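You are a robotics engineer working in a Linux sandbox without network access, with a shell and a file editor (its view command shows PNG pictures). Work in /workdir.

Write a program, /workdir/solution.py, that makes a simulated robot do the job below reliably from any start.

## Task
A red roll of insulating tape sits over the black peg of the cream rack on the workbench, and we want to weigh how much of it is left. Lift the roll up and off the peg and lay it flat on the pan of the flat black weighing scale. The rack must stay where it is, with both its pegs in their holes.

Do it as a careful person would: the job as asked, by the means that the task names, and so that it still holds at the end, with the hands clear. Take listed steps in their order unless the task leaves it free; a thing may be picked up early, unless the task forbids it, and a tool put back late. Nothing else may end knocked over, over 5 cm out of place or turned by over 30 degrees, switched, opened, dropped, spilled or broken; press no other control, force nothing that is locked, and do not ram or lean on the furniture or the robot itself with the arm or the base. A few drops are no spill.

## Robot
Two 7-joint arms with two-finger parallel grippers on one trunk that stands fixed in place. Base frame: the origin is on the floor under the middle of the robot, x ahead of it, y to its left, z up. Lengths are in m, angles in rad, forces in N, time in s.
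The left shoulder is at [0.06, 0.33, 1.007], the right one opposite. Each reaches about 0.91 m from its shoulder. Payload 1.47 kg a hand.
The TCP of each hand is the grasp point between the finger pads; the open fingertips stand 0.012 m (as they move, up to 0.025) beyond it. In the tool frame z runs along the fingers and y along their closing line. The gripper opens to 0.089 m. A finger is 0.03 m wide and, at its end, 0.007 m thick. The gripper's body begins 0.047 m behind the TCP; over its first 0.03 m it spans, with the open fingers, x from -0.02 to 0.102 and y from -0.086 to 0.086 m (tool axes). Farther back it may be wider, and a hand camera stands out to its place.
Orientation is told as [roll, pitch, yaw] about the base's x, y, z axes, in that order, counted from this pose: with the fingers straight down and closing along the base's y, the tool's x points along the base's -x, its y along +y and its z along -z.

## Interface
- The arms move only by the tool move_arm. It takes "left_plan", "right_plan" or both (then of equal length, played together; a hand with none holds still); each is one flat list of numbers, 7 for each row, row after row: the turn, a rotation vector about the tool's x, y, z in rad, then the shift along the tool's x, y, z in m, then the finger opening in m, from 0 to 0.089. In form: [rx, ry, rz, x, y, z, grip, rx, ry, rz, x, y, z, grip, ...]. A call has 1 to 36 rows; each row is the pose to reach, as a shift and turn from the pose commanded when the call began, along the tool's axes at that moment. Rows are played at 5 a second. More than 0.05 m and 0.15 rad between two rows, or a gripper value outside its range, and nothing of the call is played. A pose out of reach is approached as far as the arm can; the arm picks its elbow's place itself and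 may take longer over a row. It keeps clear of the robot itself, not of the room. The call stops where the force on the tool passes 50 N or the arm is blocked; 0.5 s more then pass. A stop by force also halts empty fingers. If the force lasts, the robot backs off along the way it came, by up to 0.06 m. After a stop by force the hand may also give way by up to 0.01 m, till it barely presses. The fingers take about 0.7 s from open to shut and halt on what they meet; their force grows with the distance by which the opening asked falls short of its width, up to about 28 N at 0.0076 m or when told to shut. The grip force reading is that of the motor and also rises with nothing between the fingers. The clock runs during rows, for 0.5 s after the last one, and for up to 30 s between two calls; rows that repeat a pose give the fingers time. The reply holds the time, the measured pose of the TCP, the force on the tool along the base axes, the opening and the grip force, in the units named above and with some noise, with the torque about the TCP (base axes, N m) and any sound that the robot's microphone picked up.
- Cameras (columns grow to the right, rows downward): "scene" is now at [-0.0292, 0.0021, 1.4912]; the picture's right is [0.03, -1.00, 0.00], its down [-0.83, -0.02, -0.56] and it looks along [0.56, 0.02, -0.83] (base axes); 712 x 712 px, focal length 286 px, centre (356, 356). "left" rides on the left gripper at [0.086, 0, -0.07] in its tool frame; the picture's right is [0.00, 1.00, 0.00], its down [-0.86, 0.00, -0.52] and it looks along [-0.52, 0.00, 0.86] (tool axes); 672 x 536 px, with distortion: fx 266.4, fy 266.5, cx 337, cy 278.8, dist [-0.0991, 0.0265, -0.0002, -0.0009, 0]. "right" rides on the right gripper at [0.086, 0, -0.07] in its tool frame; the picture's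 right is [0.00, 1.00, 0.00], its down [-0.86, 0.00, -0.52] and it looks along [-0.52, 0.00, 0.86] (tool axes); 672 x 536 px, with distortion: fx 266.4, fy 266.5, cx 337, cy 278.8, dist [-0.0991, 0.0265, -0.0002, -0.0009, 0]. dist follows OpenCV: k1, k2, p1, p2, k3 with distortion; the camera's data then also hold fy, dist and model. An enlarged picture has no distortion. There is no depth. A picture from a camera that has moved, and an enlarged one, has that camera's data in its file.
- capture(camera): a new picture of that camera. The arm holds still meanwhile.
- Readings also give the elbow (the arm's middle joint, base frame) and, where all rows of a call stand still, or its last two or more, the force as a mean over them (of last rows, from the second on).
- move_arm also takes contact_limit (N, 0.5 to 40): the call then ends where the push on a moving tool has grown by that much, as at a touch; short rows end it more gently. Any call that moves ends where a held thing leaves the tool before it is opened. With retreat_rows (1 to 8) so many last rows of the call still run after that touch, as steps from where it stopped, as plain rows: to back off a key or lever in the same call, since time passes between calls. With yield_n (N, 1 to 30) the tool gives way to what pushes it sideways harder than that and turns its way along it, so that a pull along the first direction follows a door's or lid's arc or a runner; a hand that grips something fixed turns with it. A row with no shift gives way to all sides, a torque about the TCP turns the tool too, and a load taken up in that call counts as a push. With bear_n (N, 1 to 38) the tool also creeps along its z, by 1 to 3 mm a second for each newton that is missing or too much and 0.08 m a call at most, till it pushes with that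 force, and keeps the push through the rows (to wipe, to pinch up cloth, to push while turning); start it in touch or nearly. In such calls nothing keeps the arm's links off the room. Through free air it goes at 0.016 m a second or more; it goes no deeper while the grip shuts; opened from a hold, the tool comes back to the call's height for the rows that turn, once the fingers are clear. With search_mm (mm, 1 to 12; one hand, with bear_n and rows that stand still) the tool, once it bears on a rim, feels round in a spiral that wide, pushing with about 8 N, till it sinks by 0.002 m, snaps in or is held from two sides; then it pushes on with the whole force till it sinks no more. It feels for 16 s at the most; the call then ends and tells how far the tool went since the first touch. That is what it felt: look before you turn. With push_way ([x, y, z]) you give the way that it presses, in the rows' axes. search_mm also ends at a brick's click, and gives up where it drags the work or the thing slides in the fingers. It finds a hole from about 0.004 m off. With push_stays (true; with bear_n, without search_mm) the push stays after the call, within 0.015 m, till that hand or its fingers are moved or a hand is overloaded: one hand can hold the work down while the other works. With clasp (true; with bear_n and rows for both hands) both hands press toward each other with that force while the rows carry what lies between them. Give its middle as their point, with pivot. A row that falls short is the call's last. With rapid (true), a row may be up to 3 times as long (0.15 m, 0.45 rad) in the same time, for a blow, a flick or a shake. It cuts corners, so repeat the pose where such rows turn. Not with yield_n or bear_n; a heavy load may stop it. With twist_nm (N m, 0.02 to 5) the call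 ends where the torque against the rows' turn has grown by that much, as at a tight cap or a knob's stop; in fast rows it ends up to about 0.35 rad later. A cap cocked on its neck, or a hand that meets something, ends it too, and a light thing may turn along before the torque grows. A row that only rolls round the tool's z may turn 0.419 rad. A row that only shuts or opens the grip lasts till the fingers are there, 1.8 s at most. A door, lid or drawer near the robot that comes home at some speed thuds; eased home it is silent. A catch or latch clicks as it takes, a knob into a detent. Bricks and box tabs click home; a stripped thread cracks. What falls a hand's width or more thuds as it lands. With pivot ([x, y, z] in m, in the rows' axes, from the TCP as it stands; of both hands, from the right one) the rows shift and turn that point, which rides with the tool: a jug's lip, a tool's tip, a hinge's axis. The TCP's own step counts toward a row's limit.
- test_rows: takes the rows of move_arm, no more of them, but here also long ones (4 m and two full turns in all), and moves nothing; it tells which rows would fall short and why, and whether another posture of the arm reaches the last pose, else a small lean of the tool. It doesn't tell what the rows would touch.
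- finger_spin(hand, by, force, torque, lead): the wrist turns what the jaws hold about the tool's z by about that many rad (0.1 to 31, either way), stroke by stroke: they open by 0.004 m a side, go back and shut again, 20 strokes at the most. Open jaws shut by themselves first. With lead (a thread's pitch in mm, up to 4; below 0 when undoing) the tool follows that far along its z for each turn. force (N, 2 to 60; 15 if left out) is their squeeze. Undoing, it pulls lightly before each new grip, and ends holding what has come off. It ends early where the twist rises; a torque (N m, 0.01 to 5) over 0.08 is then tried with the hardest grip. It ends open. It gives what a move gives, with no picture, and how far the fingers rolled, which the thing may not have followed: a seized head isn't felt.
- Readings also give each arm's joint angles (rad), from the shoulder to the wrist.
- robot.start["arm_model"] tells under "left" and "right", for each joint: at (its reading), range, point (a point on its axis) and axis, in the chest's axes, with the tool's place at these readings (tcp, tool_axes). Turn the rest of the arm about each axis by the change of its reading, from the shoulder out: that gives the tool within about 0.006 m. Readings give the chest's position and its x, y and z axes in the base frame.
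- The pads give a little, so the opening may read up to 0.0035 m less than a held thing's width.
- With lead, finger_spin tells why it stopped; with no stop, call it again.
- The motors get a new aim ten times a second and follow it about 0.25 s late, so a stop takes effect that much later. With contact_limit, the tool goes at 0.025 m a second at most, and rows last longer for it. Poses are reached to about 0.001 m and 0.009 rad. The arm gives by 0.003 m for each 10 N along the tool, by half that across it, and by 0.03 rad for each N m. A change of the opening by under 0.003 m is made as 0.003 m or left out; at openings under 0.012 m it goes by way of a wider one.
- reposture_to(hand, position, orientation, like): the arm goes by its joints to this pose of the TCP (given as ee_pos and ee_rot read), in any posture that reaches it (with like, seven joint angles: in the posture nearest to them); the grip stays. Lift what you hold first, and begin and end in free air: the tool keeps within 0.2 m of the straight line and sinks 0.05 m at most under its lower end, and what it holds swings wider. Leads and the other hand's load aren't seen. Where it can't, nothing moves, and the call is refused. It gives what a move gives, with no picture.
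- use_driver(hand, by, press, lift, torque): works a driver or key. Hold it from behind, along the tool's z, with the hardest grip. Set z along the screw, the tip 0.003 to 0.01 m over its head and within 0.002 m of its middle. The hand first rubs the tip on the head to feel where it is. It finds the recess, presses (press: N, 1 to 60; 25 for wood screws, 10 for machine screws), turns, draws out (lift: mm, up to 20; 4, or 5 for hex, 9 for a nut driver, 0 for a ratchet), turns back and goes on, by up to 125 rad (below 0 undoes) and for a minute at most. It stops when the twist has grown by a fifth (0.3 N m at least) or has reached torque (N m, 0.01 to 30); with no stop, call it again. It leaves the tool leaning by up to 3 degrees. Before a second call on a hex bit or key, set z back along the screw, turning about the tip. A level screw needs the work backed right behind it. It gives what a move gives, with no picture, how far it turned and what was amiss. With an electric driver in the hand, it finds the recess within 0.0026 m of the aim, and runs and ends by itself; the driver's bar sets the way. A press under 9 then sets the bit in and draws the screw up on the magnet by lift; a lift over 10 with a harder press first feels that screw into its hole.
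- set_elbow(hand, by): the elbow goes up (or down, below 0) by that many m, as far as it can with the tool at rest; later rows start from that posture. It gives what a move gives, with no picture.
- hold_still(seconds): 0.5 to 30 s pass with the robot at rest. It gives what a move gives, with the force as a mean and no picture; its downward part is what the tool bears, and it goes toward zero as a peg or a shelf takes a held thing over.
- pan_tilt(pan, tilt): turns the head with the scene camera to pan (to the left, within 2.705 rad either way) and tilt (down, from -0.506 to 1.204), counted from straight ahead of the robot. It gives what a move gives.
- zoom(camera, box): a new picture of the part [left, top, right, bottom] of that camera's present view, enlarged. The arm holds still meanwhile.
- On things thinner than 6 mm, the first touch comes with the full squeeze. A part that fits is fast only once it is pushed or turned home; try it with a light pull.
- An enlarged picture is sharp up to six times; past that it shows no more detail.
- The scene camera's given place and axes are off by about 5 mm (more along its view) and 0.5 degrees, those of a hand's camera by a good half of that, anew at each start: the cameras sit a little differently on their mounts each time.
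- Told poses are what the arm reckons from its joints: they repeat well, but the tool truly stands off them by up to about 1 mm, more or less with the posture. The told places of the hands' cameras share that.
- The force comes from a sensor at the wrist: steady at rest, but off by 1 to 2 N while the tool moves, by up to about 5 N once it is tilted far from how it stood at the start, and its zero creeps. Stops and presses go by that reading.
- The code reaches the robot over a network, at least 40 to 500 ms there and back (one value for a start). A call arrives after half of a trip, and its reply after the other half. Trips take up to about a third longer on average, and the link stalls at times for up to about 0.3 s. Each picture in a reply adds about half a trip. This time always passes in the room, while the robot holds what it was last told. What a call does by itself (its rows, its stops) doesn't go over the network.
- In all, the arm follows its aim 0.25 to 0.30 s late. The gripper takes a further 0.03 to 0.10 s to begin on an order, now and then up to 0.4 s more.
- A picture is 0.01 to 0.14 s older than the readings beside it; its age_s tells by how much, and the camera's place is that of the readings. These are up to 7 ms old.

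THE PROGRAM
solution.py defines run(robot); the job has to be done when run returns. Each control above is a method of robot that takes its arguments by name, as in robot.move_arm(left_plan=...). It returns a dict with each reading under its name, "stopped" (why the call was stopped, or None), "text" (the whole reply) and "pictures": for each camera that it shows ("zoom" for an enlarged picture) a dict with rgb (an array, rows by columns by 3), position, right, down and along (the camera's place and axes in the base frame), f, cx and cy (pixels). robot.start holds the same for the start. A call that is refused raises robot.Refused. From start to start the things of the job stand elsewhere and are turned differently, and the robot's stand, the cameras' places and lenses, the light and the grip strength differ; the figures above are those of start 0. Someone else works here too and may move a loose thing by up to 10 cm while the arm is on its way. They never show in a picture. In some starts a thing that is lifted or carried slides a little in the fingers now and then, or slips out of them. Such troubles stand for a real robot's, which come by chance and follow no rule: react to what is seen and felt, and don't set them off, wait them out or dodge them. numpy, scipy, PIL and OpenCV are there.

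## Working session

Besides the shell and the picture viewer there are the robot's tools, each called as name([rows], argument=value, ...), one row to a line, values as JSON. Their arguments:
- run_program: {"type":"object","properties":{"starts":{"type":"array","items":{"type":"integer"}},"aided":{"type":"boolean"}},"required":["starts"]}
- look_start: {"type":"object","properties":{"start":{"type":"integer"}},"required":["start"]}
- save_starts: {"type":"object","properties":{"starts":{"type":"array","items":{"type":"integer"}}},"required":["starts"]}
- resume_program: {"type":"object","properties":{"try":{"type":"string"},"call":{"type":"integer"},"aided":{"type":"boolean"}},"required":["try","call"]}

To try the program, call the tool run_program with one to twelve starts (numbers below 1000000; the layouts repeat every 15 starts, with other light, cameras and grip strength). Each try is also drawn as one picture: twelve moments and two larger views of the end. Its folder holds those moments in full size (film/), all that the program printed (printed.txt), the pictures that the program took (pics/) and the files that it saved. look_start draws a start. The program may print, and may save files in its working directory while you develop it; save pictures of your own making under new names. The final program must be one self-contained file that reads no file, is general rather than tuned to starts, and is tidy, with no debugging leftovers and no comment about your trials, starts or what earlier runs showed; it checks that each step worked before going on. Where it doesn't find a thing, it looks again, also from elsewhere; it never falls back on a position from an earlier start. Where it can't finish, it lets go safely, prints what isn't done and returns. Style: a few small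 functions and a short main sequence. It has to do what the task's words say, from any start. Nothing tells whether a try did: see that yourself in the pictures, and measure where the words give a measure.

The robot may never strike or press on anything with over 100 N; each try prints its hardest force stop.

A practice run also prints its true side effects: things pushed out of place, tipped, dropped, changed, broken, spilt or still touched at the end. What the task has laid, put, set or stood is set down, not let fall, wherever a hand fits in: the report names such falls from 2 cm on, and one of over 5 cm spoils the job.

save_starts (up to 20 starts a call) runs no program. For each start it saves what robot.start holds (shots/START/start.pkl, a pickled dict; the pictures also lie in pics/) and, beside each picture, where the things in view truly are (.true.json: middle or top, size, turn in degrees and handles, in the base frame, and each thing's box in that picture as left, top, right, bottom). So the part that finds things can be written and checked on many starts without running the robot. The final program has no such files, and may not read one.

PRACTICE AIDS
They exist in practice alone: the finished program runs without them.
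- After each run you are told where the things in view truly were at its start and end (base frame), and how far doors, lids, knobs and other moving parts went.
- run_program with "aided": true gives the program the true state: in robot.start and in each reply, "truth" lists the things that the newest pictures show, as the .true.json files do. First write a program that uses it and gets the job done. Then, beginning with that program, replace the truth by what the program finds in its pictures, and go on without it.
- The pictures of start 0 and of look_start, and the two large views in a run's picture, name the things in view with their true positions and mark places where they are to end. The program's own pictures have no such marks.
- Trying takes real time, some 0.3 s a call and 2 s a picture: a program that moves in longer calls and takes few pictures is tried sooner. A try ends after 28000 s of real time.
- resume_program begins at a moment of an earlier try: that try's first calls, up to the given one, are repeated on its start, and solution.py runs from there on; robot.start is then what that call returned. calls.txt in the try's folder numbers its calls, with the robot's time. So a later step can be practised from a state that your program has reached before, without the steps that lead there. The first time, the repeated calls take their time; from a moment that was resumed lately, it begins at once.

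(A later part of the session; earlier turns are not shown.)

```bash
cd /workdir && wc -l core.py devwrap.py solution.py && cat core.py
```

```text
  671 core.py
   37 devwrap.py
  708 solution.py
 1416 total
"""Lift the red roll of tape off its peg and lay it flat on the pan of the scale.

Each round looks at the bench, picks a hand and a grasp, and moves the roll. Where
no one hand reaches both the roll and the pan, the roll is handed over on the bench.
"""
from dataclasses import dataclass, field

import cv2
import numpy as np
from scipy.optimize import least_squares
from scipy.spatial.transform import Rotation

UP = np.array([0.0, 0.0, 1.0])
ROUNDS = 9

# The things' sizes, in m. Heights count from the bench top.
ROLL_R, CORE_R, ROLL_H = 0.0322, 0.020, 0.019
RACK_SIZE = (0.150, 0.044, 0.022)
PEG_STEP, PEG_R, PEG_TOP = 0.056, 0.005, 0.056
SCALE_SIZE = (0.220, 0.170, 0.018)
DISPLAY_AT, DISPLAY_SIZE = -0.084, (0.028, 0.066)
PAN_AT, PAN_HALF = 0.018, 0.070

# The gripper: openings, and its parts as boxes of (x, |y|, z) in the tool frame.
OPEN, ON_ROLL, PINCH = 0.089, 0.066, 0.045
FINGER_HALF, TIP_GAP = 0.015, 0.003
HAND_BOXES = np.array([
    [[-0.015, 0.033, -0.047], [0.015, 0.045, 0.020]],     # finger on the roll
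    [[-0.015, 0.044, -0.047], [0.015, 0.057, 0.013]],     # open finger
    [[-0.015, 0.033, -0.047], [0.015, 0.072, -0.025]],    # knuckle
    [[-0.020, -0.086, -0.077], [0.102, 0.086, -0.047]],   # body and camera
    [[-0.045, -0.060, -0.200], [0.105, 0.060, -0.077]],   # wrist
])
ELBOW_UP = [0.0, -0.45, 0.0, 2.1, 0.0, 1.45, 0.0]
HOVER = 0.075


class NotDone(Exception):
    """The job cannot be finished."""


# ---------------------------------------------------------------- geometry

def unit(v):
    return v / np.linalg.norm(v, axis=-1, keepdims=True)


def apart(a, b):
    return np.linalg.norm(a - b)


def turn_2d(angle):
    return np.array([[np.cos(angle), -np.sin(angle)], [np.sin(angle), np.cos(angle)]])


def turn_between(a, b):
    """Rotation vector, in the axes a, that takes them to the axes b."""
    return Rotation.from_matrix(a.T @ b).as_rotvec()


def box_distance(points, half):
    """Signed distance of points from a box about the origin."""
    over = np.abs(points) - half
    return np.linalg.norm(np.maximum(over, 0), axis=-1) + np.minimum(over.max(axis=-1), 0)


def grid(half_x, half_y, step):
    """Points about the origin, as an array of rows by columns by (x, y)."""
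    nx, ny = round(half_x / step), round(half_y / step)
    return step * np.stack(np.meshgrid(np.arange(-nx, nx + 1), np.arange(-ny, ny + 1)), axis=-1)


def at_height(xy, z):
    return np.concatenate([xy, np.full((*xy.shape[:-1], 1), z)], axis=-1)


@dataclass
class Roll:
    centre: np.ndarray
    axis: np.ndarray

    @property
    def flat(self):
        return self.axis[2] > np.cos(np.radians(6))

    @property
    def foot(self):
        """The point that it rests on."""
        bottom = self.centre - self.axis * ROLL_H / 2
        return bottom if self.flat else bottom - ROLL_R * unit(UP - self.axis[2] * self.axis)


@dataclass
class Slab:
    """A flat block on the bench: the rack or the scale."""
    xy: np.ndarray
    yaw: float
    size: tuple

    def to_base(self, uv):
        return self.xy + np.asarray(uv) @ turn_2d(self.yaw).T

    def to_local(self, xy):
        return (xy - self.xy) @ turn_2d(self.yaw)

    def distance(self, xy):
        return box_distance(self.to_local(xy), np.array(self.size[:2]) / 2)

    def top(self, bench):
        uv = grid(self.size[0] / 2, self.size[1] / 2, 0.0055).reshape(-1, 2)
        return at_height(self.to_base(uv), bench + self.size[2])


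@dataclass
class World:
    """What has been seen and felt so far."""
    bench: float = None
    roll: Roll = None
    rack: Slab = None
    scale: Slab = None
    overview: dict = None
    on_peg: bool = True
    failed_grasps: list = field(default_factory=list)

    @property
    def pan(self):
        return at_height(self.scale.to_base([PAN_AT, 0]), self.bench + SCALE_SIZE[2])

    def obstacles(self):
        """Points on the scale, the rack and every place where a peg may stand."""
        around = [[PEG_R, 0], [-PEG_R, 0], [0, PEG_R], [0, -PEG_R]]
        pegs = self.rack.to_base([[u + du, dv] for u in (-PEG_STEP, 0, PEG_STEP) for du, dv in around])
        columns = [at_height(pegs, self.bench + z) for z in np.linspace(RACK_SIZE[2], PEG_TOP, 6)]
        return np.concatenate([self.scale.top(self.bench), self.rack.top(self.bench), *columns])

    def settle(self, roll, eye):
        """Slide a roll along the line of sight until it rests on what lies under it."""
        reach = ROLL_R / 2 if roll.flat else 0.0
        tops = [slab.size[2] for slab in (self.rack, self.scale) if slab and slab.distance(roll.foot[:2]) < reach]
        rise = self.bench + max(tops, default=0.0) - roll.foot[2]
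        sight = roll.centre - eye
        if abs(rise) > 0.011 + 0.02 * np.linalg.norm(sight):
            rise = 0.0
        return Roll(roll.centre + sight * rise / sight[2], UP if roll.flat else roll.axis)

    def roll_on_pan(self):
        offset = self.scale.to_local(self.roll.centre[:2]) - [PAN_AT, 0]
        return self.roll.flat and np.abs(offset).max() < PAN_HALF - ROLL_R + 0.005


# ---------------------------------------------------------------- seeing

def camera_axes(pic):
    return np.array([pic["right"], pic["down"], pic["along"]])


def lens(pic):
    matrix = np.array([[pic["f"], 0, pic["cx"]], [0, pic.get("fy", pic["f"]), pic["cy"]], [0, 0, 1]])
    return matrix, np.asarray(pic.get("dist", np.zeros(5)), float)


def red_blobs(rgb):
    """Masks of the strongly red patches, largest first."""
    r, g, b = np.moveaxis(cv2.GaussianBlur(np.float32(rgb), (0, 0), 0.8), -1, 0)
    count, labels, stats, _ = cv2.connectedComponentsWithStats(np.uint8(np.maximum(g, b) < 0.67 * r - 8))
    areas = stats[:, cv2.CC_STAT_AREA]
    return [np.uint8(labels == i) for i in sorted(range(1, count), key=lambda i: -areas[i])[:8] if areas[i] >= 25]


def hole_of(blob):
    """Mask of the opening that a patch surrounds, or None."""
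    inside = cv2.fillConvexPoly(np.zeros_like(blob), cv2.convexHull(cv2.findNonZero(blob)), 1)
    width = round(0.12 * np.sqrt(inside.sum())) | 1
    disc = cv2.getStructuringElement(cv2.MORPH_ELLIPSE, (width, width))
    hole = cv2.morphologyEx(inside & (1 - blob), cv2.MORPH_OPEN, disc)
    return hole if hole.sum() > 0.05 * inside.sum() else None


def tangent_planes(pic, mask):
    """Outward normals of planes through the camera that touch a patch all round."""
    outline = max(cv2.findContours(mask, cv2.RETR_EXTERNAL, cv2.CHAIN_APPROX_NONE)[0], key=len)
    rays = cv2.undistortPoints(outline.astype(float), *lens(pic))[:, 0]
    angles = np.linspace(0, 2 * np.pi, 48, endpoint=False)
    ways = np.column_stack([np.cos(angles), np.sin(angles)])
    return unit(np.column_stack([ways, -(rays @ ways.T).max(axis=0)]) @ camera_axes(pic))


def ring_gaps(params, outer, inner):
    """How far a ring at params (offset from the camera, axis) misses the tangent planes."""
    offset, axis = params[:3], unit(params[3:])
    face = offset - np.sign(offset @ axis) * axis * ROLL_H / 2
    rim = ROLL_R * np.linalg.norm(np.cross(outer, axis), axis=1) + np.abs(outer @ axis) * ROLL_H / 2
    core = CORE_R * np.linalg.norm(np.cross(inner, axis), axis=1)
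    return np.concatenate([outer @ offset + rim, inner @ face + core, [1e-3 * (np.linalg.norm(params[3:]) - 1)]])


def fit_roll(pic, blob):
    """The roll whose outline and core match a red patch, or None if it is no such ring."""
    hole = hole_of(blob)
    if hole is None:
        return None
    planes = tangent_planes(pic, blob), tangent_planes(pic, hole)
    offset = np.linalg.lstsq(planes[0], np.full(len(planes[0]), -ROLL_R), rcond=None)[0]
    guesses = unit(np.array([UP, [1, 0, 0.5], [-1, 0, 0.5], [0, 1, 0.5], [0, -1, 0.5]]))
    fit = min((least_squares(ring_gaps, [*offset, *axis], args=planes, loss="soft_l1", f_scale=3e-4,
                             x_scale=[0.01] * 3 + [0.3] * 3) for axis in guesses), key=lambda fit: fit.cost)
    roll = Roll(pic["position"] + fit.x[:3], unit(fit.x[3:]) * np.copysign(1, fit.x[5]))
    return roll if np.abs(fit.fun).mean() < 0.0012 and 0.55 < roll.centre[2] < 1.1 else None


def zoom_on(robot, camera, blob):
    height, width = blob.shape
    x, y, w, h = cv2.boundingRect(blob)
    half = max(1.6 * max(w, h), width / 12)
    box = np.array([x + w / 2, y + h / 2] * 2) + half * np.array([-1, -1, 1, 1])
    box = np.clip(box, 0, [width, height] * 2)
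    return robot.zoom(camera=camera, box=[int(v) for v in box])["pictures"]["zoom"]


def find_roll(robot, camera, pic):
    """Enlarge the red patches in turn; returns the roll and its close view, or None."""
    for blob in sorted(red_blobs(pic["rgb"]), key=lambda blob: hole_of(blob) is None):
        close = zoom_on(robot, camera, blob)
        for patch in red_blobs(close["rgb"])[:3]:
            roll = fit_roll(close, patch)
            if roll:
                return roll, close
    return None


def top_view(pic, xy, z):
    """The picture's brightness at points of a level plane, and which of them are in plain view."""
    seen = (at_height(xy, z) - pic["position"]) @ camera_axes(pic).T
    u, v = np.moveaxis(seen[..., :2] / np.maximum(seen[..., 2:], 1e-3), -1, 0)
    matrix, (k1, k2, *_) = lens(pic)
    bend = 1 + k1 * (u * u + v * v) + k2 * (u * u + v * v) ** 2
    cols = np.float32(np.clip(matrix[0, 0] * u * bend + matrix[0, 2], -9, 9999))
    rows = np.float32(np.clip(matrix[1, 1] * v * bend + matrix[1, 2], -9, 9999))
    rgb = np.float32(cv2.remap(pic["rgb"], cols, rows, cv2.INTER_LINEAR, borderMode=cv2.BORDER_REPLICATE))
    height, width = pic["rgb"].shape[:2]
    in_frame = (cols >= 0) & (cols < width) & (rows >= 0) & (rows < height)
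    roll = rgb[..., 0] > 1.5 * rgb[..., 1] + 12
    own_fingers = ("dist" in pic) & (v > 0.07) & (np.abs(u) < v + 0.45)
    return rgb.mean(axis=-1), in_frame & ~roll & ~own_fingers


def match(darkness, clear, xy, template, degrees, window):
    """Slide and turn a template over a top view, within a window about its middle.

    Returns the best place and turn, how well it agrees, and the share of it that is in view.
    """
    step = xy[0, 1, 0] - xy[0, 0, 0]
    allowed = np.linalg.norm(xy - xy.mean(axis=(0, 1)), axis=-1) <= window
    tries = []
    for yaw in np.radians(degrees):
        weights = np.float32(template(grid(50 * step, 50 * step, step) @ turn_2d(yaw)))
        score = cv2.filter2D(np.float32(darkness * clear), -1, weights, borderType=cv2.BORDER_CONSTANT)
        at = np.unravel_index(np.where(allowed, score, -np.inf).argmax(), score.shape)
        tries.append((score[at], at, yaw, np.abs(weights)))
    score, at, yaw, weights = max(tries, key=lambda t: t[0])
    in_view = cv2.filter2D(np.float32(clear), -1, weights, borderType=cv2.BORDER_CONSTANT)[at]
    return xy[at], yaw, score / max(in_view, 1), in_view / weights.sum()


def scale_template(uv):
    """Dark within the rounded outline, light around it and in the display."""
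    edge = box_distance(uv, np.array(SCALE_SIZE[:2]) / 2 - 0.02) - 0.02
    display = box_distance(uv - [DISPLAY_AT, 0], np.array(DISPLAY_SIZE) / 2) < 0
    return np.select([display, edge < -0.016, edge < 0, edge < 0.016], [-1.5, 0.15, 1, -1], 0)


def find_scale(pic, bench, near=None):
    """The scale, anywhere in reach or close to where it was last seen; else None."""
    if near:
        xy, degrees = near.xy + grid(0.3, 0.3, 0.004), np.degrees(near.yaw) + np.arange(-60, 61, 3)
    else:
        xy, degrees = [0.7, 0] + grid(0.48, 0.8, 0.004), np.arange(0, 360, 5)
    grey, clear = top_view(pic, xy, bench + SCALE_SIZE[2])
    if clear.mean() < 0.02:
        return None
    darkness = np.clip((0.55 - grey / np.percentile(grey[clear], 80)) / 0.15, -1, 1)
    place, yaw, agreement, in_view = match(darkness, clear, xy, scale_template, degrees, 0.16 if near else 1.0)
    return Slab(place, yaw, SCALE_SIZE) if agreement > 0.56 and in_view > 0.28 else None


def rack_template(uv):
    """Both ends lighter than the shade beside them, and a dark, empty hole in one."""
    edge = box_distance(uv, np.array(RACK_SIZE[:2]) / 2)
    hole = np.linalg.norm(uv - [PEG_STEP, 0], axis=-1)
    zones = [np.abs(uv[..., 0]) < ROLL_R, hole < 0.005, hole < 0.010, edge < -0.004, edge < 0, edge < 0.004]
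    return np.select(zones, [0, 6, -2, 0, -1, 1], 0)


def find_rack(pic, roll):
    """The rack under a roll that sits over its middle peg; else None."""
    xy = roll.centre[:2] + grid(0.11, 0.11, 0.0016)
    grey, clear = top_view(pic, xy, roll.centre[2] - ROLL_H / 2)
    darkness = np.clip((1 - grey / (cv2.medianBlur(np.uint8(grey), 15) + 1.0)) / 0.08, -1, 1)
    place, yaw, agreement, _ = match(darkness, clear, xy, rack_template, np.arange(0, 360, 4), 0.018)
    return Slab(place, yaw, RACK_SIZE) if agreement > 0.22 else None


def capture(robot, camera):
    return robot.capture(camera=camera)["pictures"][camera]


def look(robot, camera, world):
    """Update the world from one camera; True if it saw the roll."""
    pic = capture(robot, camera)
    if camera == "scene":
        world.overview = pic
    roll, close = find_roll(robot, camera, pic) or (None, None)
    if roll and world.on_peg:
        world.bench = roll.centre[2] - ROLL_H / 2 - RACK_SIZE[2]
        world.rack = find_rack(close, roll) or world.rack
    if world.bench is not None:
        world.scale = find_scale(pic, world.bench, None if camera == "scene" else world.scale) or world.scale
    if roll:
        world.roll = world.settle(roll, pic["position"])
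    return roll is not None


def viewpoints(robot, arms):
    """Bring one camera after another to bear on the bench, and name it."""
    yield "scene"
    for pan in (0.45, -0.45, 0.0):
        robot.pan_tilt(pan=pan, tilt=0.75)
        yield "scene"
    for arm in arms:
        for y in (0.3, 0.0):
            arm.move(np.array([0.6, y * arm.side, 1.08]), tool_axes(0.0, 0.6))
            yield arm.name
        arm.park()


def survey(robot, arms, world):
    """Find the roll and the scale afresh, with the hands out of the way."""
    for arm in arms:
        arm.park()
    world.roll = world.scale = None
    for camera in viewpoints(robot, arms):
        look(robot, camera, world)
        if world.roll and world.rack and world.scale:
            return
    missing = next(name for name in ("roll", "rack", "scale") if not getattr(world, name))
    raise NotDone(f"the {missing} was not found")


# ---------------------------------------------------------------- the arms

def tool_axes(heading, tilt):
    """Fingers leaning by tilt toward heading, closing level across it, the camera on the far side."""
    return Rotation.from_euler("yz", [-tilt, heading]).as_matrix() @ np.diag([1.0, -1.0, -1.0])


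def tip_depth(opening, tilt):
    """How far the fingers' lowest corner lies under the TCP; they reach out as they shut."""
    length = np.sqrt(0.055 ** 2 - (opening / 2 - 0.009) ** 2) - 0.0295
    return length * np.cos(tilt) + FINGER_HALF * np.sin(tilt)


def seat(tilt):
    """The held roll's centre in the tool frame, with the fingertips just over its lower face."""
    corner = np.array([-FINGER_HALF, 0.0, tip_depth(ON_ROLL, 0.0)])
    ahead = FINGER_HALF * max(0.1, 1 - tilt)
    return corner + tool_axes(0.0, tilt).T @ [ahead, 0.0, ROLL_H / 2 - TIP_GAP]


class Arm:
    def __init__(self, robot, name):
        self.robot, self.name, self.reading, self.grip = robot, name, robot.start, OPEN
        self.side = 1 if name == "left" else -1
        model = robot.start["arm_model"][name]
        _, shoulder, _, elbow, _, wrist, flange = np.array(model["point"])
        self.shoulder = shoulder + robot.start["chest position"]
        self.length = apart(shoulder, elbow) + apart(elbow, wrist)
        self.hand_along = (model["tcp"] - wrist) @ unit(model["tcp"] - flange)
        self.hand_aside = np.sqrt(apart(model["tcp"], wrist) ** 2 - self.hand_along ** 2)

    @property
    def pos(self):
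        return np.array(self.reading[f"{self.name}_ee_pos"])

    @property
    def axes(self):
        return Rotation.from_euler("xyz", self.reading[f"{self.name}_ee_rot"]).as_matrix() @ np.diag([-1.0, 1.0, -1.0])

    @property
    def holding(self):
        return self.grip == PINCH and self.reading[f"{self.name}_finger_gap"] > ON_ROLL - 0.010

    def bearing(self, point):
        return np.arctan2(*(point - self.shoulder)[[1, 0]])

    def reaches(self, pos, axes):
        """Whether the elbow stays a little bent at this pose of the tool."""
        way = pos - self.hand_along * axes[:, 2] - self.shoulder
        along = way @ axes[:, 2]
        return np.hypot(along, apart(way, along * axes[:, 2]) - self.hand_aside) < self.length - 0.016

    def move(self, pos, axes=None, grip=None, step=0.035, **limits):
        """Go in a straight line, by so many m a row; True if the tool got there."""
        axes = self.axes if axes is None else axes
        self.grip = grip or self.grip
        turn, shift = turn_between(self.axes, axes), self.axes.T @ (pos - self.pos)
        count = int(np.clip(np.ceil(max(np.linalg.norm(shift) / step, np.linalg.norm(turn) / 0.12)), 1, 36))
        rows = [float(v) for i in range(1, count + 1) for v in (*turn * i / count, *shift * i / count, self.grip)]
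        self.reading = self.robot.move_arm(**{f"{self.name}_plan": rows}, **limits)
        there = apart(self.pos, pos) < 0.005 and np.linalg.norm(turn_between(self.axes, axes)) < 0.04
        return there and not self.reading["stopped"]

        self.move(self.pos, grip=opening)

    def feel(self, pos):
        """Creep toward pos; True once something has stopped the tool twice at the same place."""
        for _ in range(5):
            before = self.pos
            self.move(pos, step=0.002, contact_limit=2.5)
            if not self.reading["stopped"]:
                return False
            if apart(self.pos, before) < 0.0015:
                return True
        return False

    def way_out(self, pos):
        """A place higher up and nearer to the shoulder, by which the hand comes and goes."""
        return pos + 0.05 * UP + 0.07 * unit((self.shoulder - pos) * [1, 1, 0])

    def withdraw(self):
        self.move(self.pos + 0.06 * UP, step=0.02)
        self.move(self.way_out(self.pos), grip=OPEN)

    def park(self):
        """Wait beside the work, with the wrist in the middle of its range."""
        home = np.array([0.40, 0.42 * self.side, 1.08])
        if apart(self.pos, home) < 0.01 and np.linalg.norm(turn_between(self.axes, tool_axes(0.0, 0.0))) < 0.1:
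            return
        try:
            self.reading = self.robot.reposture_to(
                hand=self.name, position=home.tolist(), orientation=[0.0, 0.0, np.pi], like=ELBOW_UP)
        except self.robot.Refused:
            self.move(home)


# ---------------------------------------------------------------- planning

@dataclass
class Grasp:
    """A hand, its heading and its tilt against the roll's axis."""
    arm: Arm
    heading: float
    tilt: float

    def pose_at(self, roll):
        lean = Rotation.align_vectors([roll.axis], [UP])[0].as_matrix()
        axes = lean @ tool_axes(self.heading, self.tilt)
        return roll.centre - axes @ seat(self.tilt), axes

    def pose_to_lay(self, spot):
        axes = tool_axes(self.arm.bearing(spot), self.tilt)
        return spot + UP * ROLL_H / 2 - axes @ seat(self.tilt), axes

    def can_lay(self, spot):
        pos, axes = self.pose_to_lay(spot)
        return self.arm.reaches(pos, axes) and self.arm.reaches(pos + 0.055 * UP, axes)

    def spot_on_pan(self, world):
        """The place nearest the pan's middle where this grasp can lay the roll, or None."""
        nearer = unit((self.arm.shoulder - world.pan) * [1, 1, 0])
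        return next(filter(self.can_lay, (world.pan + shift * nearer for shift in (0.0, 0.014, 0.028))), None)


def clearance(pos, axes, points):
    """The least distance between the hand at a pose and the points."""
    local = (points - pos) @ axes
    local[:, 1] = np.abs(local[:, 1])
    return min(box_distance(local - (low + high) / 2, (high - low) / 2).min() for low, high in HAND_BOXES)


def lowest_point(pos, axes):
    heights = [np.minimum(box[0] * up, box[1] * up).sum() for box in HAND_BOXES for up in (axes[2], axes[2] * [1, -1, 1])]
    return pos[2] + min(heights)


def merit(grasp, world, obstacles):
    """Rate a grasp: room for the fingers first, then no handover, then an upright, untwisted hand."""
    arm, roll = grasp.arm, world.roll
    pos, axes = grasp.pose_at(roll)
    in_reach = arm.reaches(pos, axes) and arm.reaches(pos + HOVER * roll.axis, axes)
    if not in_reach or lowest_point(pos, axes) < min(world.bench, roll.foot[2]):
        return -np.inf
    above_lower_face = (obstacles - roll.centre) @ roll.axis > 0.005 - ROLL_H / 2
    room = min(clearance(pos, axes, obstacles[above_lower_face]), 0.015)
    spot = grasp.spot_on_pan(world)
    detour = 2.0 if spot is None else 20 * apart(spot, world.pan)
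    strain = grasp.tilt + 0.15 * abs(grasp.heading - arm.bearing(pos)) + 2 * abs(axes[2, 1])
    failures = sum(np.linalg.norm(turn_between(axes, tried)) < 0.4 for tried in world.failed_grasps)
    return 200 * room - detour - strain - 3 * failures


def choose_grasp(arms, world, current=None):
    """The best grasp; the current one is kept while it is nearly as good."""
    grasps = [Grasp(arm, arm.bearing(world.roll.centre) + twist, tilt) for arm in arms
              for tilt in np.radians([0, 10, 20, 25, 30, 35, 40, 45, 52]) for twist in np.linspace(-1.5, 1.5, 21)]
    if all(grasp.spot_on_pan(world) is None for grasp in grasps):
        raise NotDone("the pan is out of reach")
    obstacles = world.obstacles()
    merits = [merit(grasp, world, obstacles) for grasp in grasps]
    if max(merits) == -np.inf:
        raise NotDone("no hand can take the roll where it lies")
    if current and merit(current, world, obstacles) > max(merits) - 0.5:
        return current
    return grasps[int(np.argmax(merits))]


def handover_spot(grasp, arms, world):
    """A bare patch of the bench, near the roll, that both hands reach."""
    step = 0.005
    xy = [0.6, 0] + grid(0.35, 0.5, step)
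    grey, clear = top_view(world.overview, xy, world.bench)
    light = np.percentile(grey[clear], 70)
    contrast = cv2.morphologyEx(cv2.blur(grey, (2, 2)), cv2.MORPH_GRADIENT, np.ones((3, 3)))
    bare = clear & (grey > 0.65 * light) & (contrast < 0.1 * light)
    bare &= (world.rack.distance(xy) > 0) & (world.scale.distance(xy) > 0)
    room = step * cv2.distanceTransform(np.uint8(bare), cv2.DIST_L2, 5)
    cost = np.linalg.norm(xy - world.roll.centre[:2], axis=-1) - 10 * np.minimum(room, 0.09)
    roomy = room > ROLL_R + 0.02
    for spot in at_height(xy[roomy][np.argsort(cost[roomy])], world.bench):
        if grasp.can_lay(spot) and all(Grasp(arm, 0.0, 0.3).can_lay(spot) for arm in arms):
            return spot
    raise NotDone("there is no free place to hand the roll over")


# ---------------------------------------------------------------- handling

def line_up(robot, arms, world):
    """Bring a hand over the roll until its own camera confirms the grasp; None if it can't."""
    grasp = choose_grasp(arms, world)
    for _ in range(5):
        arm, expected = grasp.arm, world.roll
        for other in arms:
            if other is not arm:
                other.park()
        pos, axes = grasp.pose_at(expected)
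        hover = pos + HOVER * expected.axis
        hover[2] = max(hover[2], world.bench + PEG_TOP + 0.05)
        if apart(arm.pos, hover) > 0.15:
            arm.move(arm.way_out(hover), axes)
        if not arm.move(hover, axes):
            world.failed_grasps.append(axes)
            break
        if not look(robot, arm.name, world):
            break
        kept, grasp = grasp, choose_grasp(arms, world, grasp)
        if grasp is kept and apart(world.roll.centre, expected.centre) < 0.03:
            return grasp
    arm.move(arm.way_out(arm.pos))
    return None


def feel_roll(grasp, world):
    """Touch the roll's upper face with the fingertips and correct its height; True if it is there."""
    arm, roll = grasp.arm, world.roll
    pos, axes = grasp.pose_at(roll)
    touch = pos + roll.axis * (ROLL_H - TIP_GAP + tip_depth(PINCH, grasp.tilt) - tip_depth(ON_ROLL, grasp.tilt))
    if not arm.move(touch + 0.018 * roll.axis, axes, grip=PINCH, step=0.02) or not arm.feel(touch - 0.014 * roll.axis):
        return False
    error = (arm.pos - touch) @ roll.axis
    roll.centre = roll.centre + error * roll.axis
    if world.on_peg:
        world.bench += error
    return arm.move(arm.pos + 0.004 * roll.axis)


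def take(grasp, world):
    """Grip the roll across its outside; True if the hand holds it."""
    arm = grasp.arm
    if not feel_roll(grasp, world):
        return False
    pos, axes = grasp.pose_at(world.roll)
    arm.set_grip(OPEN)
    if arm.move(pos, axes, step=0.004, contact_limit=4):
        arm.set_grip(PINCH)
        world.on_peg = False
    if not arm.holding:
        world.failed_grasps.append(axes)
    return arm.holding


def carry(grasp, world, spot):
    """Lift the roll clear of everything on its way and bring it level over a spot; True if still held."""
    arm = grasp.arm
    pos, axes = grasp.pose_to_lay(spot)
    obstacles = world.obstacles()
    way = np.linspace(arm.pos[:2], pos[:2], 15)
    near = np.linalg.norm(obstacles[:, None, :2] - way, axis=-1).min(axis=1) < 0.11
    floor = obstacles[near, 2].max(initial=world.bench + RACK_SIZE[2]) + 0.012
    rise = max(floor - world.roll.foot[2], 0.0)
    over = pos + UP * (floor - spot[2])
    arrived = arm.move(arm.pos + rise * UP, step=0.01) and arm.move(over, axes, step=0.02)
    world.roll = Roll(at_height(spot[:2], floor + ROLL_H / 2), UP)
    return arrived and arm.holding


def set_down(arm, world, tilt):
    """Lower the roll until it is felt to rest, and let go; True if it was held till then."""
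    lowest = at_height(arm.pos[:2], world.bench + tip_depth(ON_ROLL, tilt) - 0.005)
    rests = arm.feel(lowest) and arm.holding
    arm.set_grip(OPEN)
    return rests


def deliver(robot, arms, grasp, world):
    """Carry the held roll to the pan, or else to the other hand's reach; True if it was laid on the pan."""
    arm = grasp.arm
    for _ in range(4):
        spot = grasp.spot_on_pan(world)
        if spot is None:
            break
        if not carry(grasp, world, spot):
            return False
        scale = find_scale(capture(robot, arm.name), world.bench, world.scale)
        if scale is None:
            break
        world.scale = scale
        seen = grasp.spot_on_pan(world)
        if seen is not None and apart(seen, spot) < 0.025:
            return lay(grasp, world, seen)
    spot = handover_spot(grasp, arms, world)
    if carry(grasp, world, spot):
        lay(grasp, world, spot)
    return False


def lay(grasp, world, spot):
    pos, axes = grasp.pose_to_lay(spot)
    return grasp.arm.move(pos + 0.016 * UP, axes, step=0.012) and set_down(grasp.arm, world, grasp.tilt)


def let_go(arm, world):
    """Set down whatever the hand still holds, and take the hand away."""
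    if arm.holding:
        set_down(arm, world, np.arccos(min(-arm.axes[2, 2], 1.0)))
    arm.withdraw()


def move_roll(robot, arms, world):
    """One go at moving the roll; True if it was set down on the pan."""
    grasp = line_up(robot, arms, world)
    if grasp is None:
        return False
    try:
        return take(grasp, world) and deliver(robot, arms, grasp, world)
    finally:
        let_go(grasp.arm, world)


def run(robot):
    arms, world = [Arm(robot, "left"), Arm(robot, "right")], World()
    try:
        survey(robot, arms, world)
        for _ in range(ROUNDS):
            laid = move_roll(robot, arms, world)
            survey(robot, arms, world)
            if laid and world.roll_on_pan():
                print("Done: the red roll lies flat on the pan of the scale.")
                return
        raise NotDone("too many tries failed")
    except (NotDone, robot.Refused) as reason:
        print(f"Not done: the red roll has not been confirmed flat on the pan; {reason}.")
```

```bash
cd /workdir && cat devwrap.py; ls runs; cat lg.sh
```

```text
# ======== development logging
import pickle as _pk
_LOG=[]; _T=[None]
def _w(*a): open('log.txt','a').write(' '.join(map(str,a))+'\n')
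def _tr(r):
    t=r.get('truth')
    return [(x['name'][-4:],x.get('centre',x.get('top')),x.get('tilt')) for x in t if 'tape' in x['name'] or 'pan' in x['name']] if t else ''
def _wrap(name,fmt):
    f=globals()[name]
    def g(*a,**k):
        o=f(*a,**k); _w('   ',name,fmt(o,*a)); return o
    globals()[name]=g
_r=lambda v,n=4: np.round(v,n).tolist()
_wrap('look',lambda o,robot,cam,w:(cam,o,'bench',w.bench and _r(w.bench),w.roll and (_r(w.roll.centre),_r(w.roll.axis,2)),'rack',w.rack and (_r(w.rack.xy),_r(np.degrees(w.rack.yaw),0)),'pan',w.scale and (_r(w.pan),_r(np.degrees(w.scale.yaw),0))))
_wrap('match',lambda o,d,c,xy,t,*a:(t.__name__,_r(o[0]),_r(o[1:],2)))
_wrap('fit_roll',lambda o,*a:o and (_r(o.centre),_r(o.axis,2)))
_wrap('choose_grasp',lambda o,arms,w,*a:(o.arm.name,_r(np.degrees([o.heading,o.tilt]),0),'merit',_r(merit(o,w,w.obstacles()),2),'spot',o.spot_on_pan(w)))
_wrap('handover_spot',lambda o,*a:o)
_wrap('feel_roll',lambda o,g,w:(o,_r(w.roll.centre),_r(w.bench)))
for _n in ('take','carry','set_down','deliver','move_roll'): _wrap(_n,lambda o,*a:o)
_mv=Arm.move
def _move(s,pos,*a,**k):
    o=_mv(s,pos,*a,**k); L=s.reading; h=s.name; st=L['stopped']
    st='' if not st else 'SLIP' if 'left the tool' in st else 'TOUCH' if 'changed by' in st else st
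    if st=='SLIP': print('SLIP',L['time'],_r(s.pos,3))
    _w(L['time'],h,_r(pos,3),'err',_r((s.pos-pos)*1000,1),o,st,L[h+'_wrist_force'],L[h+'_finger_gap'],_r(L[h+'_joint angles'],1),_tr(L)[:1],[l for l in L['text'].split('\n') if 'sound' in l or 'hear' in l or 'thud' in l] or '')
    return o
Arm.move=_move
_pa=Arm.park
def _park(s):
    _pa(s); _w(s.reading['time'],s.name,'parked',_r(s.pos,3),_r(s.reading[s.name+'_joint angles'],2))
Arm.park=_park
_cap=capture
def capture(robot,camera):
    r=robot.capture(camera=camera); _w('    capture',camera,_tr(r)); return r['pictures'][camera]
002_start14
003_start0
003_start1
003_start2
003_start3
003_start5
003_start7
004_start10
004_start11
004_start12
004_start13
004_start14
004_start4
004_start6
004_start8
004_start9
005_start10
005_start11
005_start2
005_start7
sed -e 's/stopped in row[^:]*: the force.*got/TOUCH/' -e 's/stopped in row \([0-9]*\)[^:]*: the held thing left[^[]*/SLIP row \1 /' -e "s/insulating tape //g; s/bench scale //g" $1 | grep -vE "^(left_|right_|chest|head|time|left joints|right joints)" | cut -c1-${2:-190}
```

```bash
cd /workdir && cat runs/005_start7/log.txt | cut -c1-220
```

```text
3.6 left parked [0.4, 0.42, 1.08] [-0.07, -0.43, -0.15, 2.13, -0.06, 1.44, -0.19]
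7.2 right parked [0.4, -0.42, 1.079] [-0.07, -0.43, -0.15, 2.13, -0.06, 1.44, -0.2]
    capture scene [('roll', [0.822, -0.18, 0.831], 0), (' pan', [0.87, 0.06, 0.818], None)]
    fit_roll ([0.8254, -0.1778, 0.8207], [-0.0, -0.0, 1.0])
    match ('rack_template', [0.8222, -0.1778], [4.75, 0.37, 0.98])
    match ('scale_template', [0.856, 0.064], [0.0, 0.8, 1.0])
    look ('scene', True, 'bench', 0.7892, ([0.8254, -0.1778, 0.8207], [0.0, 0.0, 1.0]), 'rack', ([0.8222, -0.1778], 272.0), 'pan', ([0.874, 0.064, 0.8072], 0.0))
    choose_grasp ('right', [54.0, 30.0], 'merit', 0.36, 'spot', None)
3.6 left parked [0.4, 0.42, 1.08] [-0.07, -0.43, -0.15, 2.13, -0.06, 1.44, -0.19]
13.0 right [0.754, -0.195, 0.964] err [0.7, -0.7, 1.6] True  [0.1, 0.8, 0.3] 0.0888 [0.1, 0.6, 0.0, 1.4, 0.5, 0.9, -1.1] [('roll', [0.822, -0.18, 0.831], 0)] 
15.3 right [0.823, -0.181, 0.914] err [-0.6, -0.1, 0.5] True  [0.2, 0.3, 0.2] 0.0888 [0.1, 1.0, 0.0, 0.9, 0.4, 1.0, -1.0] [('roll', [0.822, -0.18, 0.831], 0)] 
    capture right [('roll', [0.822, -0.18, 0.831], 0), (' pan', [0.87, 0.06, 0.818], None), ('roll', [0.852, -0.36, 0.809], 0)]
    fit_roll ([0.8258, -0.1793, 0.8312], [-0.02, 0.01, 1.0])
    match ('rack_template', [0.8274, -0.1777], [4.68, 0.42, 0.99])
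    match ('scale_template', [0.856, 0.052], [0.0, 0.76, 0.73])
    look ('right', True, 'bench', 0.7997, ([0.8258, -0.1793, 0.8312], [0.0, 0.0, 1.0]), 'rack', ([0.8274, -0.1777], 268.0), 'pan', ([0.874, 0.052, 0.8177], 0.0))
    choose_grasp ('right', [54.0, 30.0], 'merit', 0.12, 'spot', None)
19.8 right [0.823, -0.183, 0.887] err [-0.0, -0.1, -1.2] True  [0.4, 0.5, 0.3] 0.0447 [0.1, 1.0, 0.1, 0.9, 0.4, 0.9, -1.1] [('roll', [0.822, -0.18, 0.831], 0)] 
23.1 right [0.823, -0.183, 0.855] err [0.3, -0.1, 13.9] False TOUCH [0.1, 0.5, 1.2] 0.0447 [0.1, 1.0, 0.1, 0.9, 0.4, 0.9, -1.1] [('roll', [0.822, -0.18, 0.831], 0)] 
24.6 right [0.823, -0.183, 0.855] err [0.5, -0.1, 13.9] False TOUCH [0.0, 0.7, 1.4] 0.0447 [0.1, 1.0, 0.1, 0.9, 0.4, 0.9, -1.1] [('roll', [0.822, -0.18, 0.831], 0)] 
25.8 right [0.824, -0.183, 0.873] err [-0.4, -0.2, 0.0] True  [0.3, 0.5, 0.3] 0.0447 [0.1, 1.0, 0.1, 0.9, 0.4, 0.9, -1.1] [('roll', [0.822, -0.18, 0.831], 0)] 
    feel_roll (True, [0.8258, -0.1793, 0.8311], 0.7996)
27.4 right [0.824, -0.183, 0.873] err [0.0, 0.0, -0.1] True  [0.3, 0.6, 0.3] 0.0888 [0.1, 1.0, 0.1, 0.9, 0.4, 0.9, -1.1] [('roll', [0.822, -0.18, 0.831], 0)] 
29.6 right [0.823, -0.183, 0.849] err [0.3, 0.5, 0.4] True  [0.5, 0.4, 0.8] 0.0888 [0.1, 1.0, 0.1, 1.0, 0.4, 0.8, -1.1] [('roll', [0.822, -0.18, 0.831], 0)] 
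31.2 right [0.824, -0.182, 0.85] err [-0.1, 0.0, -0.3] True  [0.3, 0.5, 0.5] 0.0659 [0.1, 1.0, 0.1, 1.0, 0.4, 0.8, -1.1] [('roll', [0.824, -0.181, 0.831], 0)] 
    take True
    handover_spot [ 0.695      -0.11        0.79957563]
33.1 right [0.824, -0.182, 0.896] err [0.4, -0.5, 0.3] True  [0.3, 0.4, -0.4] 0.0659 [0.1, 1.0, 0.1, 0.9, 0.4, 0.9, -1.1] [('roll', [0.825, -0.182, 0.878], 0)] 
35.9 right [0.691, -0.111, 0.895] err [-1.1, 0.5, 0.3] True  [0.2, 0.2, -0.6] 0.0659 [0.6, 0.5, -0.3, 1.9, 0.3, 0.3, -0.2] [('roll', [0.691, -0.111, 0.877], 0)] 
    carry True
37.9 right [0.691, -0.111, 0.843] err [0.3, -0.6, -1.2] True  [0.3, 0.5, -0.6] 0.0659 [0.5, 0.6, -0.2, 1.9, 0.4, 0.2, -0.3] [('roll', [0.692, -0.112, 0.824], 0)] 
40.9 right [0.691, -0.112, 0.819] err [0.6, 0.5, 8.5] False TOUCH [0.7, 0.4, 0.5] 0.0659 [0.5, 0.6, -0.2, 1.9, 0.4, 0.2, -0.3] [('roll', [0.693, -0.111, 0.81], 0)] 
42.5 right [0.691, -0.112, 0.819] err [0.5, 0.5, 8.6] False TOUCH [0.5, 0.4, 0.6] 0.0659 [0.5, 0.6, -0.2, 1.9, 0.4, 0.2, -0.3] [('roll', [0.693, -0.111, 0.81], 0)] 
43.9 right [0.692, -0.112, 0.828] err [-0.1, 0.0, -0.1] True  [0.4, 0.4, 0.0] 0.0888 [0.5, 0.6, -0.2, 1.9, 0.4, 0.2, -0.3] [('roll', [0.693, -0.111, 0.809], 0)] 
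    set_down True
    deliver False
45.5 right [0.692, -0.112, 0.888] err [-0.4, -0.4, -0.1] True  [0.2, 0.3, -0.2] 0.0888 [0.6, 0.5, -0.2, 1.9, 0.3, 0.3, -0.2] [('roll', [0.693, -0.111, 0.809], 0)] 
47.3 right [0.625, -0.135, 0.938] err [-0.4, 1.1, 0.2] True  [0.5, 0.2, -0.2] 0.0888 [0.7, 0.2, -0.3, 2.1, 0.2, 0.3, -0.1] [('roll', [0.693, -0.111, 0.809], 0)] 
    move_roll False
3.6 left parked [0.4, 0.42, 1.08] [-0.07, -0.43, -0.15, 2.13, -0.06, 1.44, -0.19]
49.8 right parked [0.4, -0.42, 1.08] [-0.06, -0.44, -0.15, 2.13, -0.07, 1.44, -0.19]
    capture scene [('roll', [0.693, -0.111, 0.809], 0), (' pan', [0.87, 0.06, 0.818], None)]
    fit_roll ([0.6948, -0.1083, 0.801], [-0.0, -0.01, 1.0])
    match ('scale_template', [0.844, 0.064], [0.0, 0.75, 1.0])
    look ('scene', True, 'bench', 0.7996, ([0.6868, -0.107, 0.8091], [0.0, 0.0, 1.0]), 'rack', ([0.8274, -0.1777], 268.0), 'pan', ([0.862, 0.064, 0.8176], 0.0))
    choose_grasp ('left', [-35.0, 40.0], 'merit', 2.3, 'spot', array([0.862     , 0.064     , 0.81757563]))
49.8 right parked [0.4, -0.42, 1.08] [-0.06, -0.44, -0.15, 2.13, -0.07, 1.44, -0.19]
56.2 left [0.625, -0.064, 0.956] err [-1.3, -0.3, -0.1] True  [0.1, -0.3, -0.1] 0.0888 [0.4, 0.4, 0.2, 1.9, -0.2, 0.2, 0.2] [('roll', [0.693, -0.111, 0.809], 0)] 
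57.9 left [0.682, -0.104, 0.906] err [0.6, 0.2, 0.3] True  [0.2, -0.3, 0.2] 0.0888 [0.5, 0.7, 0.1, 1.6, -0.3, 0.2, 0.2] [('roll', [0.693, -0.111, 0.809], 0)] 
    capture left [('roll', [0.693, -0.111, 0.809], 0), (' pan', [0.87, 0.06, 0.818], None), ('roll', [0.852, -0.36, 0.809], 0)]
    fit_roll ([0.6919, -0.1112, 0.8137], [-0.03, -0.01, 1.0])
    match ('scale_template', [0.852, 0.052], [0.0, 0.75, 0.57])
    look ('left', True, 'bench', 0.7996, ([0.6917, -0.1111, 0.8091], [0.0, 0.0, 1.0]), 'rack', ([0.8274, -0.1777], 268.0), 'pan', ([0.87, 0.052, 0.8176], 0.0))
    choose_grasp ('left', [-35.0, 40.0], 'merit', 2.02, 'spot', array([0.85675786, 0.05654376, 0.81757563]))
61.2 left [0.687, -0.108, 0.864] err [-0.2, -0.1, 0.3] True  [0.1, -0.1, 0.1] 0.0447 [0.5, 0.8, 0.1, 1.5, -0.3, 0.1, 0.2] [('roll', [0.648, -0.089, 0.81], 0)] 
65.6 left [0.687, -0.108, 0.832] err [-0.3, 0.1, -0.9] True  [0.2, -0.2, 0.0] 0.0447 [0.5, 0.8, 0.1, 1.5, -0.3, 0.1, 0.2] [('roll', [0.634, -0.082, 0.809], 0)] 
    feel_roll (False, [0.6917, -0.1111, 0.8091], 0.7996)
    take False
67.2 left [0.687, -0.108, 0.892] err [0.1, -0.2, 0.2] True  [0.0, 0.0, -0.3] 0.0447 [0.5, 0.7, 0.1, 1.5, -0.3, 0.2, 0.2] [('roll', [0.634, -0.082, 0.809], 0)] 
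68.8 left [0.629, -0.068, 0.942] err [0.4, 0.0, -0.4] True  [-0.1, -0.1, -0.1] 0.0888 [0.5, 0.4, 0.2, 1.9, -0.3, 0.2, 0.2] [('roll', [0.634, -0.082, 0.809], 0)] 
    move_roll False
71.5 left parked [0.4, 0.42, 1.08] [-0.04, -0.44, -0.17, 2.13, -0.07, 1.44, -0.18]
49.8 right parked [0.4, -0.42, 1.08] [-0.06, -0.44, -0.15, 2.13, -0.07, 1.44, -0.19]
    capture scene [('roll', [0.634, -0.082, 0.809], 0), (' pan', [0.87, 0.06, 0.818], None)]
    fit_roll ([0.6351, -0.079, 0.802], [-0.01, -0.01, 1.0])
    match ('scale_template', [0.844, 0.064], [0.0, 0.75, 1.0])
    look ('scene', True, 'bench', 0.7996, ([0.6287, -0.0781, 0.8091], [0.0, 0.0, 1.0]), 'rack', ([0.8274, -0.1777], 268.0), 'pan', ([0.862, 0.064, 0.8176], 0.0))
    choose_grasp ('left', [-36.0, 40.0], 'merit', 2.3, 'spot', array([0.862     , 0.064     , 0.81757563]))
49.8 right parked [0.4, -0.42, 1.08] [-0.06, -0.44, -0.15, 2.13, -0.07, 1.44, -0.19]
78.5 left [0.567, -0.034, 0.956] err [-0.6, 0.4, -0.4] True  [0.2, -0.3, -0.1] 0.0888 [0.4, 0.2, 0.2, 2.2, -0.2, 0.1, 0.2] [('roll', [0.634, -0.082, 0.809], 0)] 
80.1 left [0.624, -0.075, 0.906] err [-0.6, -1.3, -0.2] True  [0.0, -0.9, 0.2] 0.0888 [0.5, 0.5, 0.1, 1.9, -0.3, 0.1, 0.2] [('roll', [0.634, -0.082, 0.809], 0)] 
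    capture left [('roll', [0.634, -0.082, 0.809], 0), (' pan', [0.87, 0.06, 0.818], None), ('roll', [0.852, -0.36, 0.809], 0)]
    fit_roll ([0.6325, -0.0822, 0.8134], [-0.03, -0.01, 1.0])
    match ('scale_template', [0.848, 0.056], [0.0, 0.71, 0.72])
    look ('left', True, 'bench', 0.7996, ([0.6324, -0.0821, 0.8091], [0.0, 0.0, 1.0]), 'rack', ([0.8274, -0.1777], 268.0), 'pan', ([0.866, 0.056, 0.8176], 0.0))
    choose_grasp ('left', [-36.0, 40.0], 'merit', 2.3, 'spot', array([0.866     , 0.056     , 0.81757563]))
83.6 left [0.628, -0.079, 0.864] err [0.6, 1.2, 0.1] True  [0.1, -0.5, 0.0] 0.0451 [0.5, 0.6, 0.0, 1.9, -0.3, -0.0, 0.2] [('roll', [0.634, -0.082, 0.809], 0)] 
86.9 left [0.628, -0.079, 0.832] err [0.6, 0.2, 14.0] False TOUCH [0.1, -0.1, 0.5] 0.0451 [0.6, 0.6, 0.0, 1.9, -0.3, -0.0, 0.3] [('roll', [0.634, -0.082, 0.809], 0)] 
88.5 left [0.628, -0.079, 0.832] err [0.6, 0.2, 14.0] False TOUCH [0.2, -0.1, 0.4] 0.0451 [0.6, 0.6, 0.0, 1.9, -0.3, -0.0, 0.3] [('roll', [0.634, -0.082, 0.809], 0)] 
90.5 left [0.628, -0.078, 0.85] err [-0.1, 0.1, -0.1] True  [0.1, -0.2, -0.1] 0.0451 [0.6, 0.6, 0.0, 1.9, -0.3, -0.0, 0.3] [('roll', [0.634, -0.082, 0.809], 0)] 
    feel_roll (True, [0.6324, -0.0821, 0.8091], 0.7996)
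92.1 left [0.628, -0.078, 0.85] err [-0.1, -0.2, 0.0] True  [-0.1, 0.0, -0.1] 0.0888 [0.6, 0.6, 0.0, 1.9, -0.3, -0.0, 0.3] [('roll', [0.634, -0.082, 0.809], 0)] 
94.3 left [0.628, -0.079, 0.828] err [-0.5, -0.3, -0.2] True  [0.1, -0.1, -0.2] 0.0888 [0.6, 0.7, 0.0, 1.9, -0.3, -0.1, 0.3] [('roll', [0.634, -0.082, 0.809], 0)] 
95.8 left [0.627, -0.079, 0.827] err [0.0, -0.2, 0.2] True  [0.2, -0.1, 0.4] 0.0628 [0.6, 0.7, 0.0, 1.9, -0.3, -0.1, 0.3] [('roll', [0.633, -0.083, 0.81], 0)] 
    take True
97.6 left [0.627, -0.079, 0.862] err [-0.2, 0.4, -0.7] True  [0.0, -0.1, -0.8] 0.0628 [0.5, 0.6, 0.0, 1.9, -0.3, -0.0, 0.2] [('roll', [0.633, -0.083, 0.843], 0)] 
101.6 left [0.86, 0.058, 0.862] err [0.2, -1.0, 0.2] True  [0.0, -0.1, -0.6] 0.0628 [0.3, 1.1, 0.1, 0.9, -0.2, 0.4, 0.1] [('roll', [0.868, 0.055, 0.844], 1)] 
    carry True
    capture left [('roll', [0.868, 0.055, 0.844], 1), (' pan', [0.87, 0.06, 0.818], None), ('roll', [0.852, -0.36, 0.809], 0)]
    match ('scale_template', [0.852, 0.06], [0.0, 0.97, 0.36])
103.6 left [0.864, 0.062, 0.862] err [0.5, 0.3, 0.3] True  [-0.3, -0.1, -0.7] 0.0628 [0.3, 1.2, 0.1, 0.9, -0.2, 0.4, 0.1] [('roll', [0.872, 0.06, 0.844], 1)] 
106.8 left [0.865, 0.062, 0.82] err [0.5, -0.6, 26.4] False TOUCH [0.2, -0.1, 0.6] 0.0628 [0.3, 1.2, 0.1, 0.8, -0.2, 0.4, 0.1] [('roll', [0.872, 0.06, 0.828], 1)] 
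108.5 left [0.865, 0.062, 0.82] err [0.5, -0.7, 26.4] False TOUCH [0.3, -0.1, 1.2] 0.0628 [0.3, 1.2, 0.1, 0.8, -0.2, 0.4, 0.1] [('roll', [0.872, 0.06, 0.828], 1)] 
110.1 left [0.865, 0.062, 0.846] err [0.0, 0.0, 0.1] True  [-0.3, -0.2, -0.2] 0.0888 [0.3, 1.2, 0.1, 0.8, -0.2, 0.4, 0.1] [('roll', [0.872, 0.059, 0.827], 0)] 
    set_down True
    deliver True
111.9 left [0.865, 0.062, 0.906] err [-0.7, 0.5, -1.1] True  [0.0, -0.3, -0.1] 0.0888 [0.3, 1.1, 0.1, 0.8, -0.2, 0.5, 0.1] [('roll', [0.872, 0.059, 0.827], 0)] 
114.3 left [0.798, 0.084, 0.955] err [-0.1, -0.7, -0.1] True  [-0.2, 0.0, -0.1] 0.0888 [0.2, 0.7, 0.1, 1.4, -0.2, 0.4, 0.1] [('roll', [0.872, 0.059, 0.827], 0)] 
    move_roll True
116.8 left parked [0.4, 0.42, 1.08] [-0.07, -0.44, -0.15, 2.14, -0.06, 1.43, -0.2]
49.8 right parked [0.4, -0.42, 1.08] [-0.06, -0.44, -0.15, 2.13, -0.07, 1.44, -0.19]
    capture scene [('roll', [0.872, 0.059, 0.827], 0), (' pan', [0.87, 0.06, 0.818], None)]
    fit_roll ([0.8545, 0.0609, 0.8343], [0.0, -0.01, 1.0])
    match ('scale_template', [0.844, 0.064], [0.0, 0.74, 0.97])
    look ('scene', True, 'bench', 0.7996, ([0.8637, 0.0615, 0.8271], [0.0, 0.0, 1.0]), 'rack', ([0.8274, -0.1777], 268.0), 'pan', ([0.862, 0.064, 0.8176], 0.0))
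```

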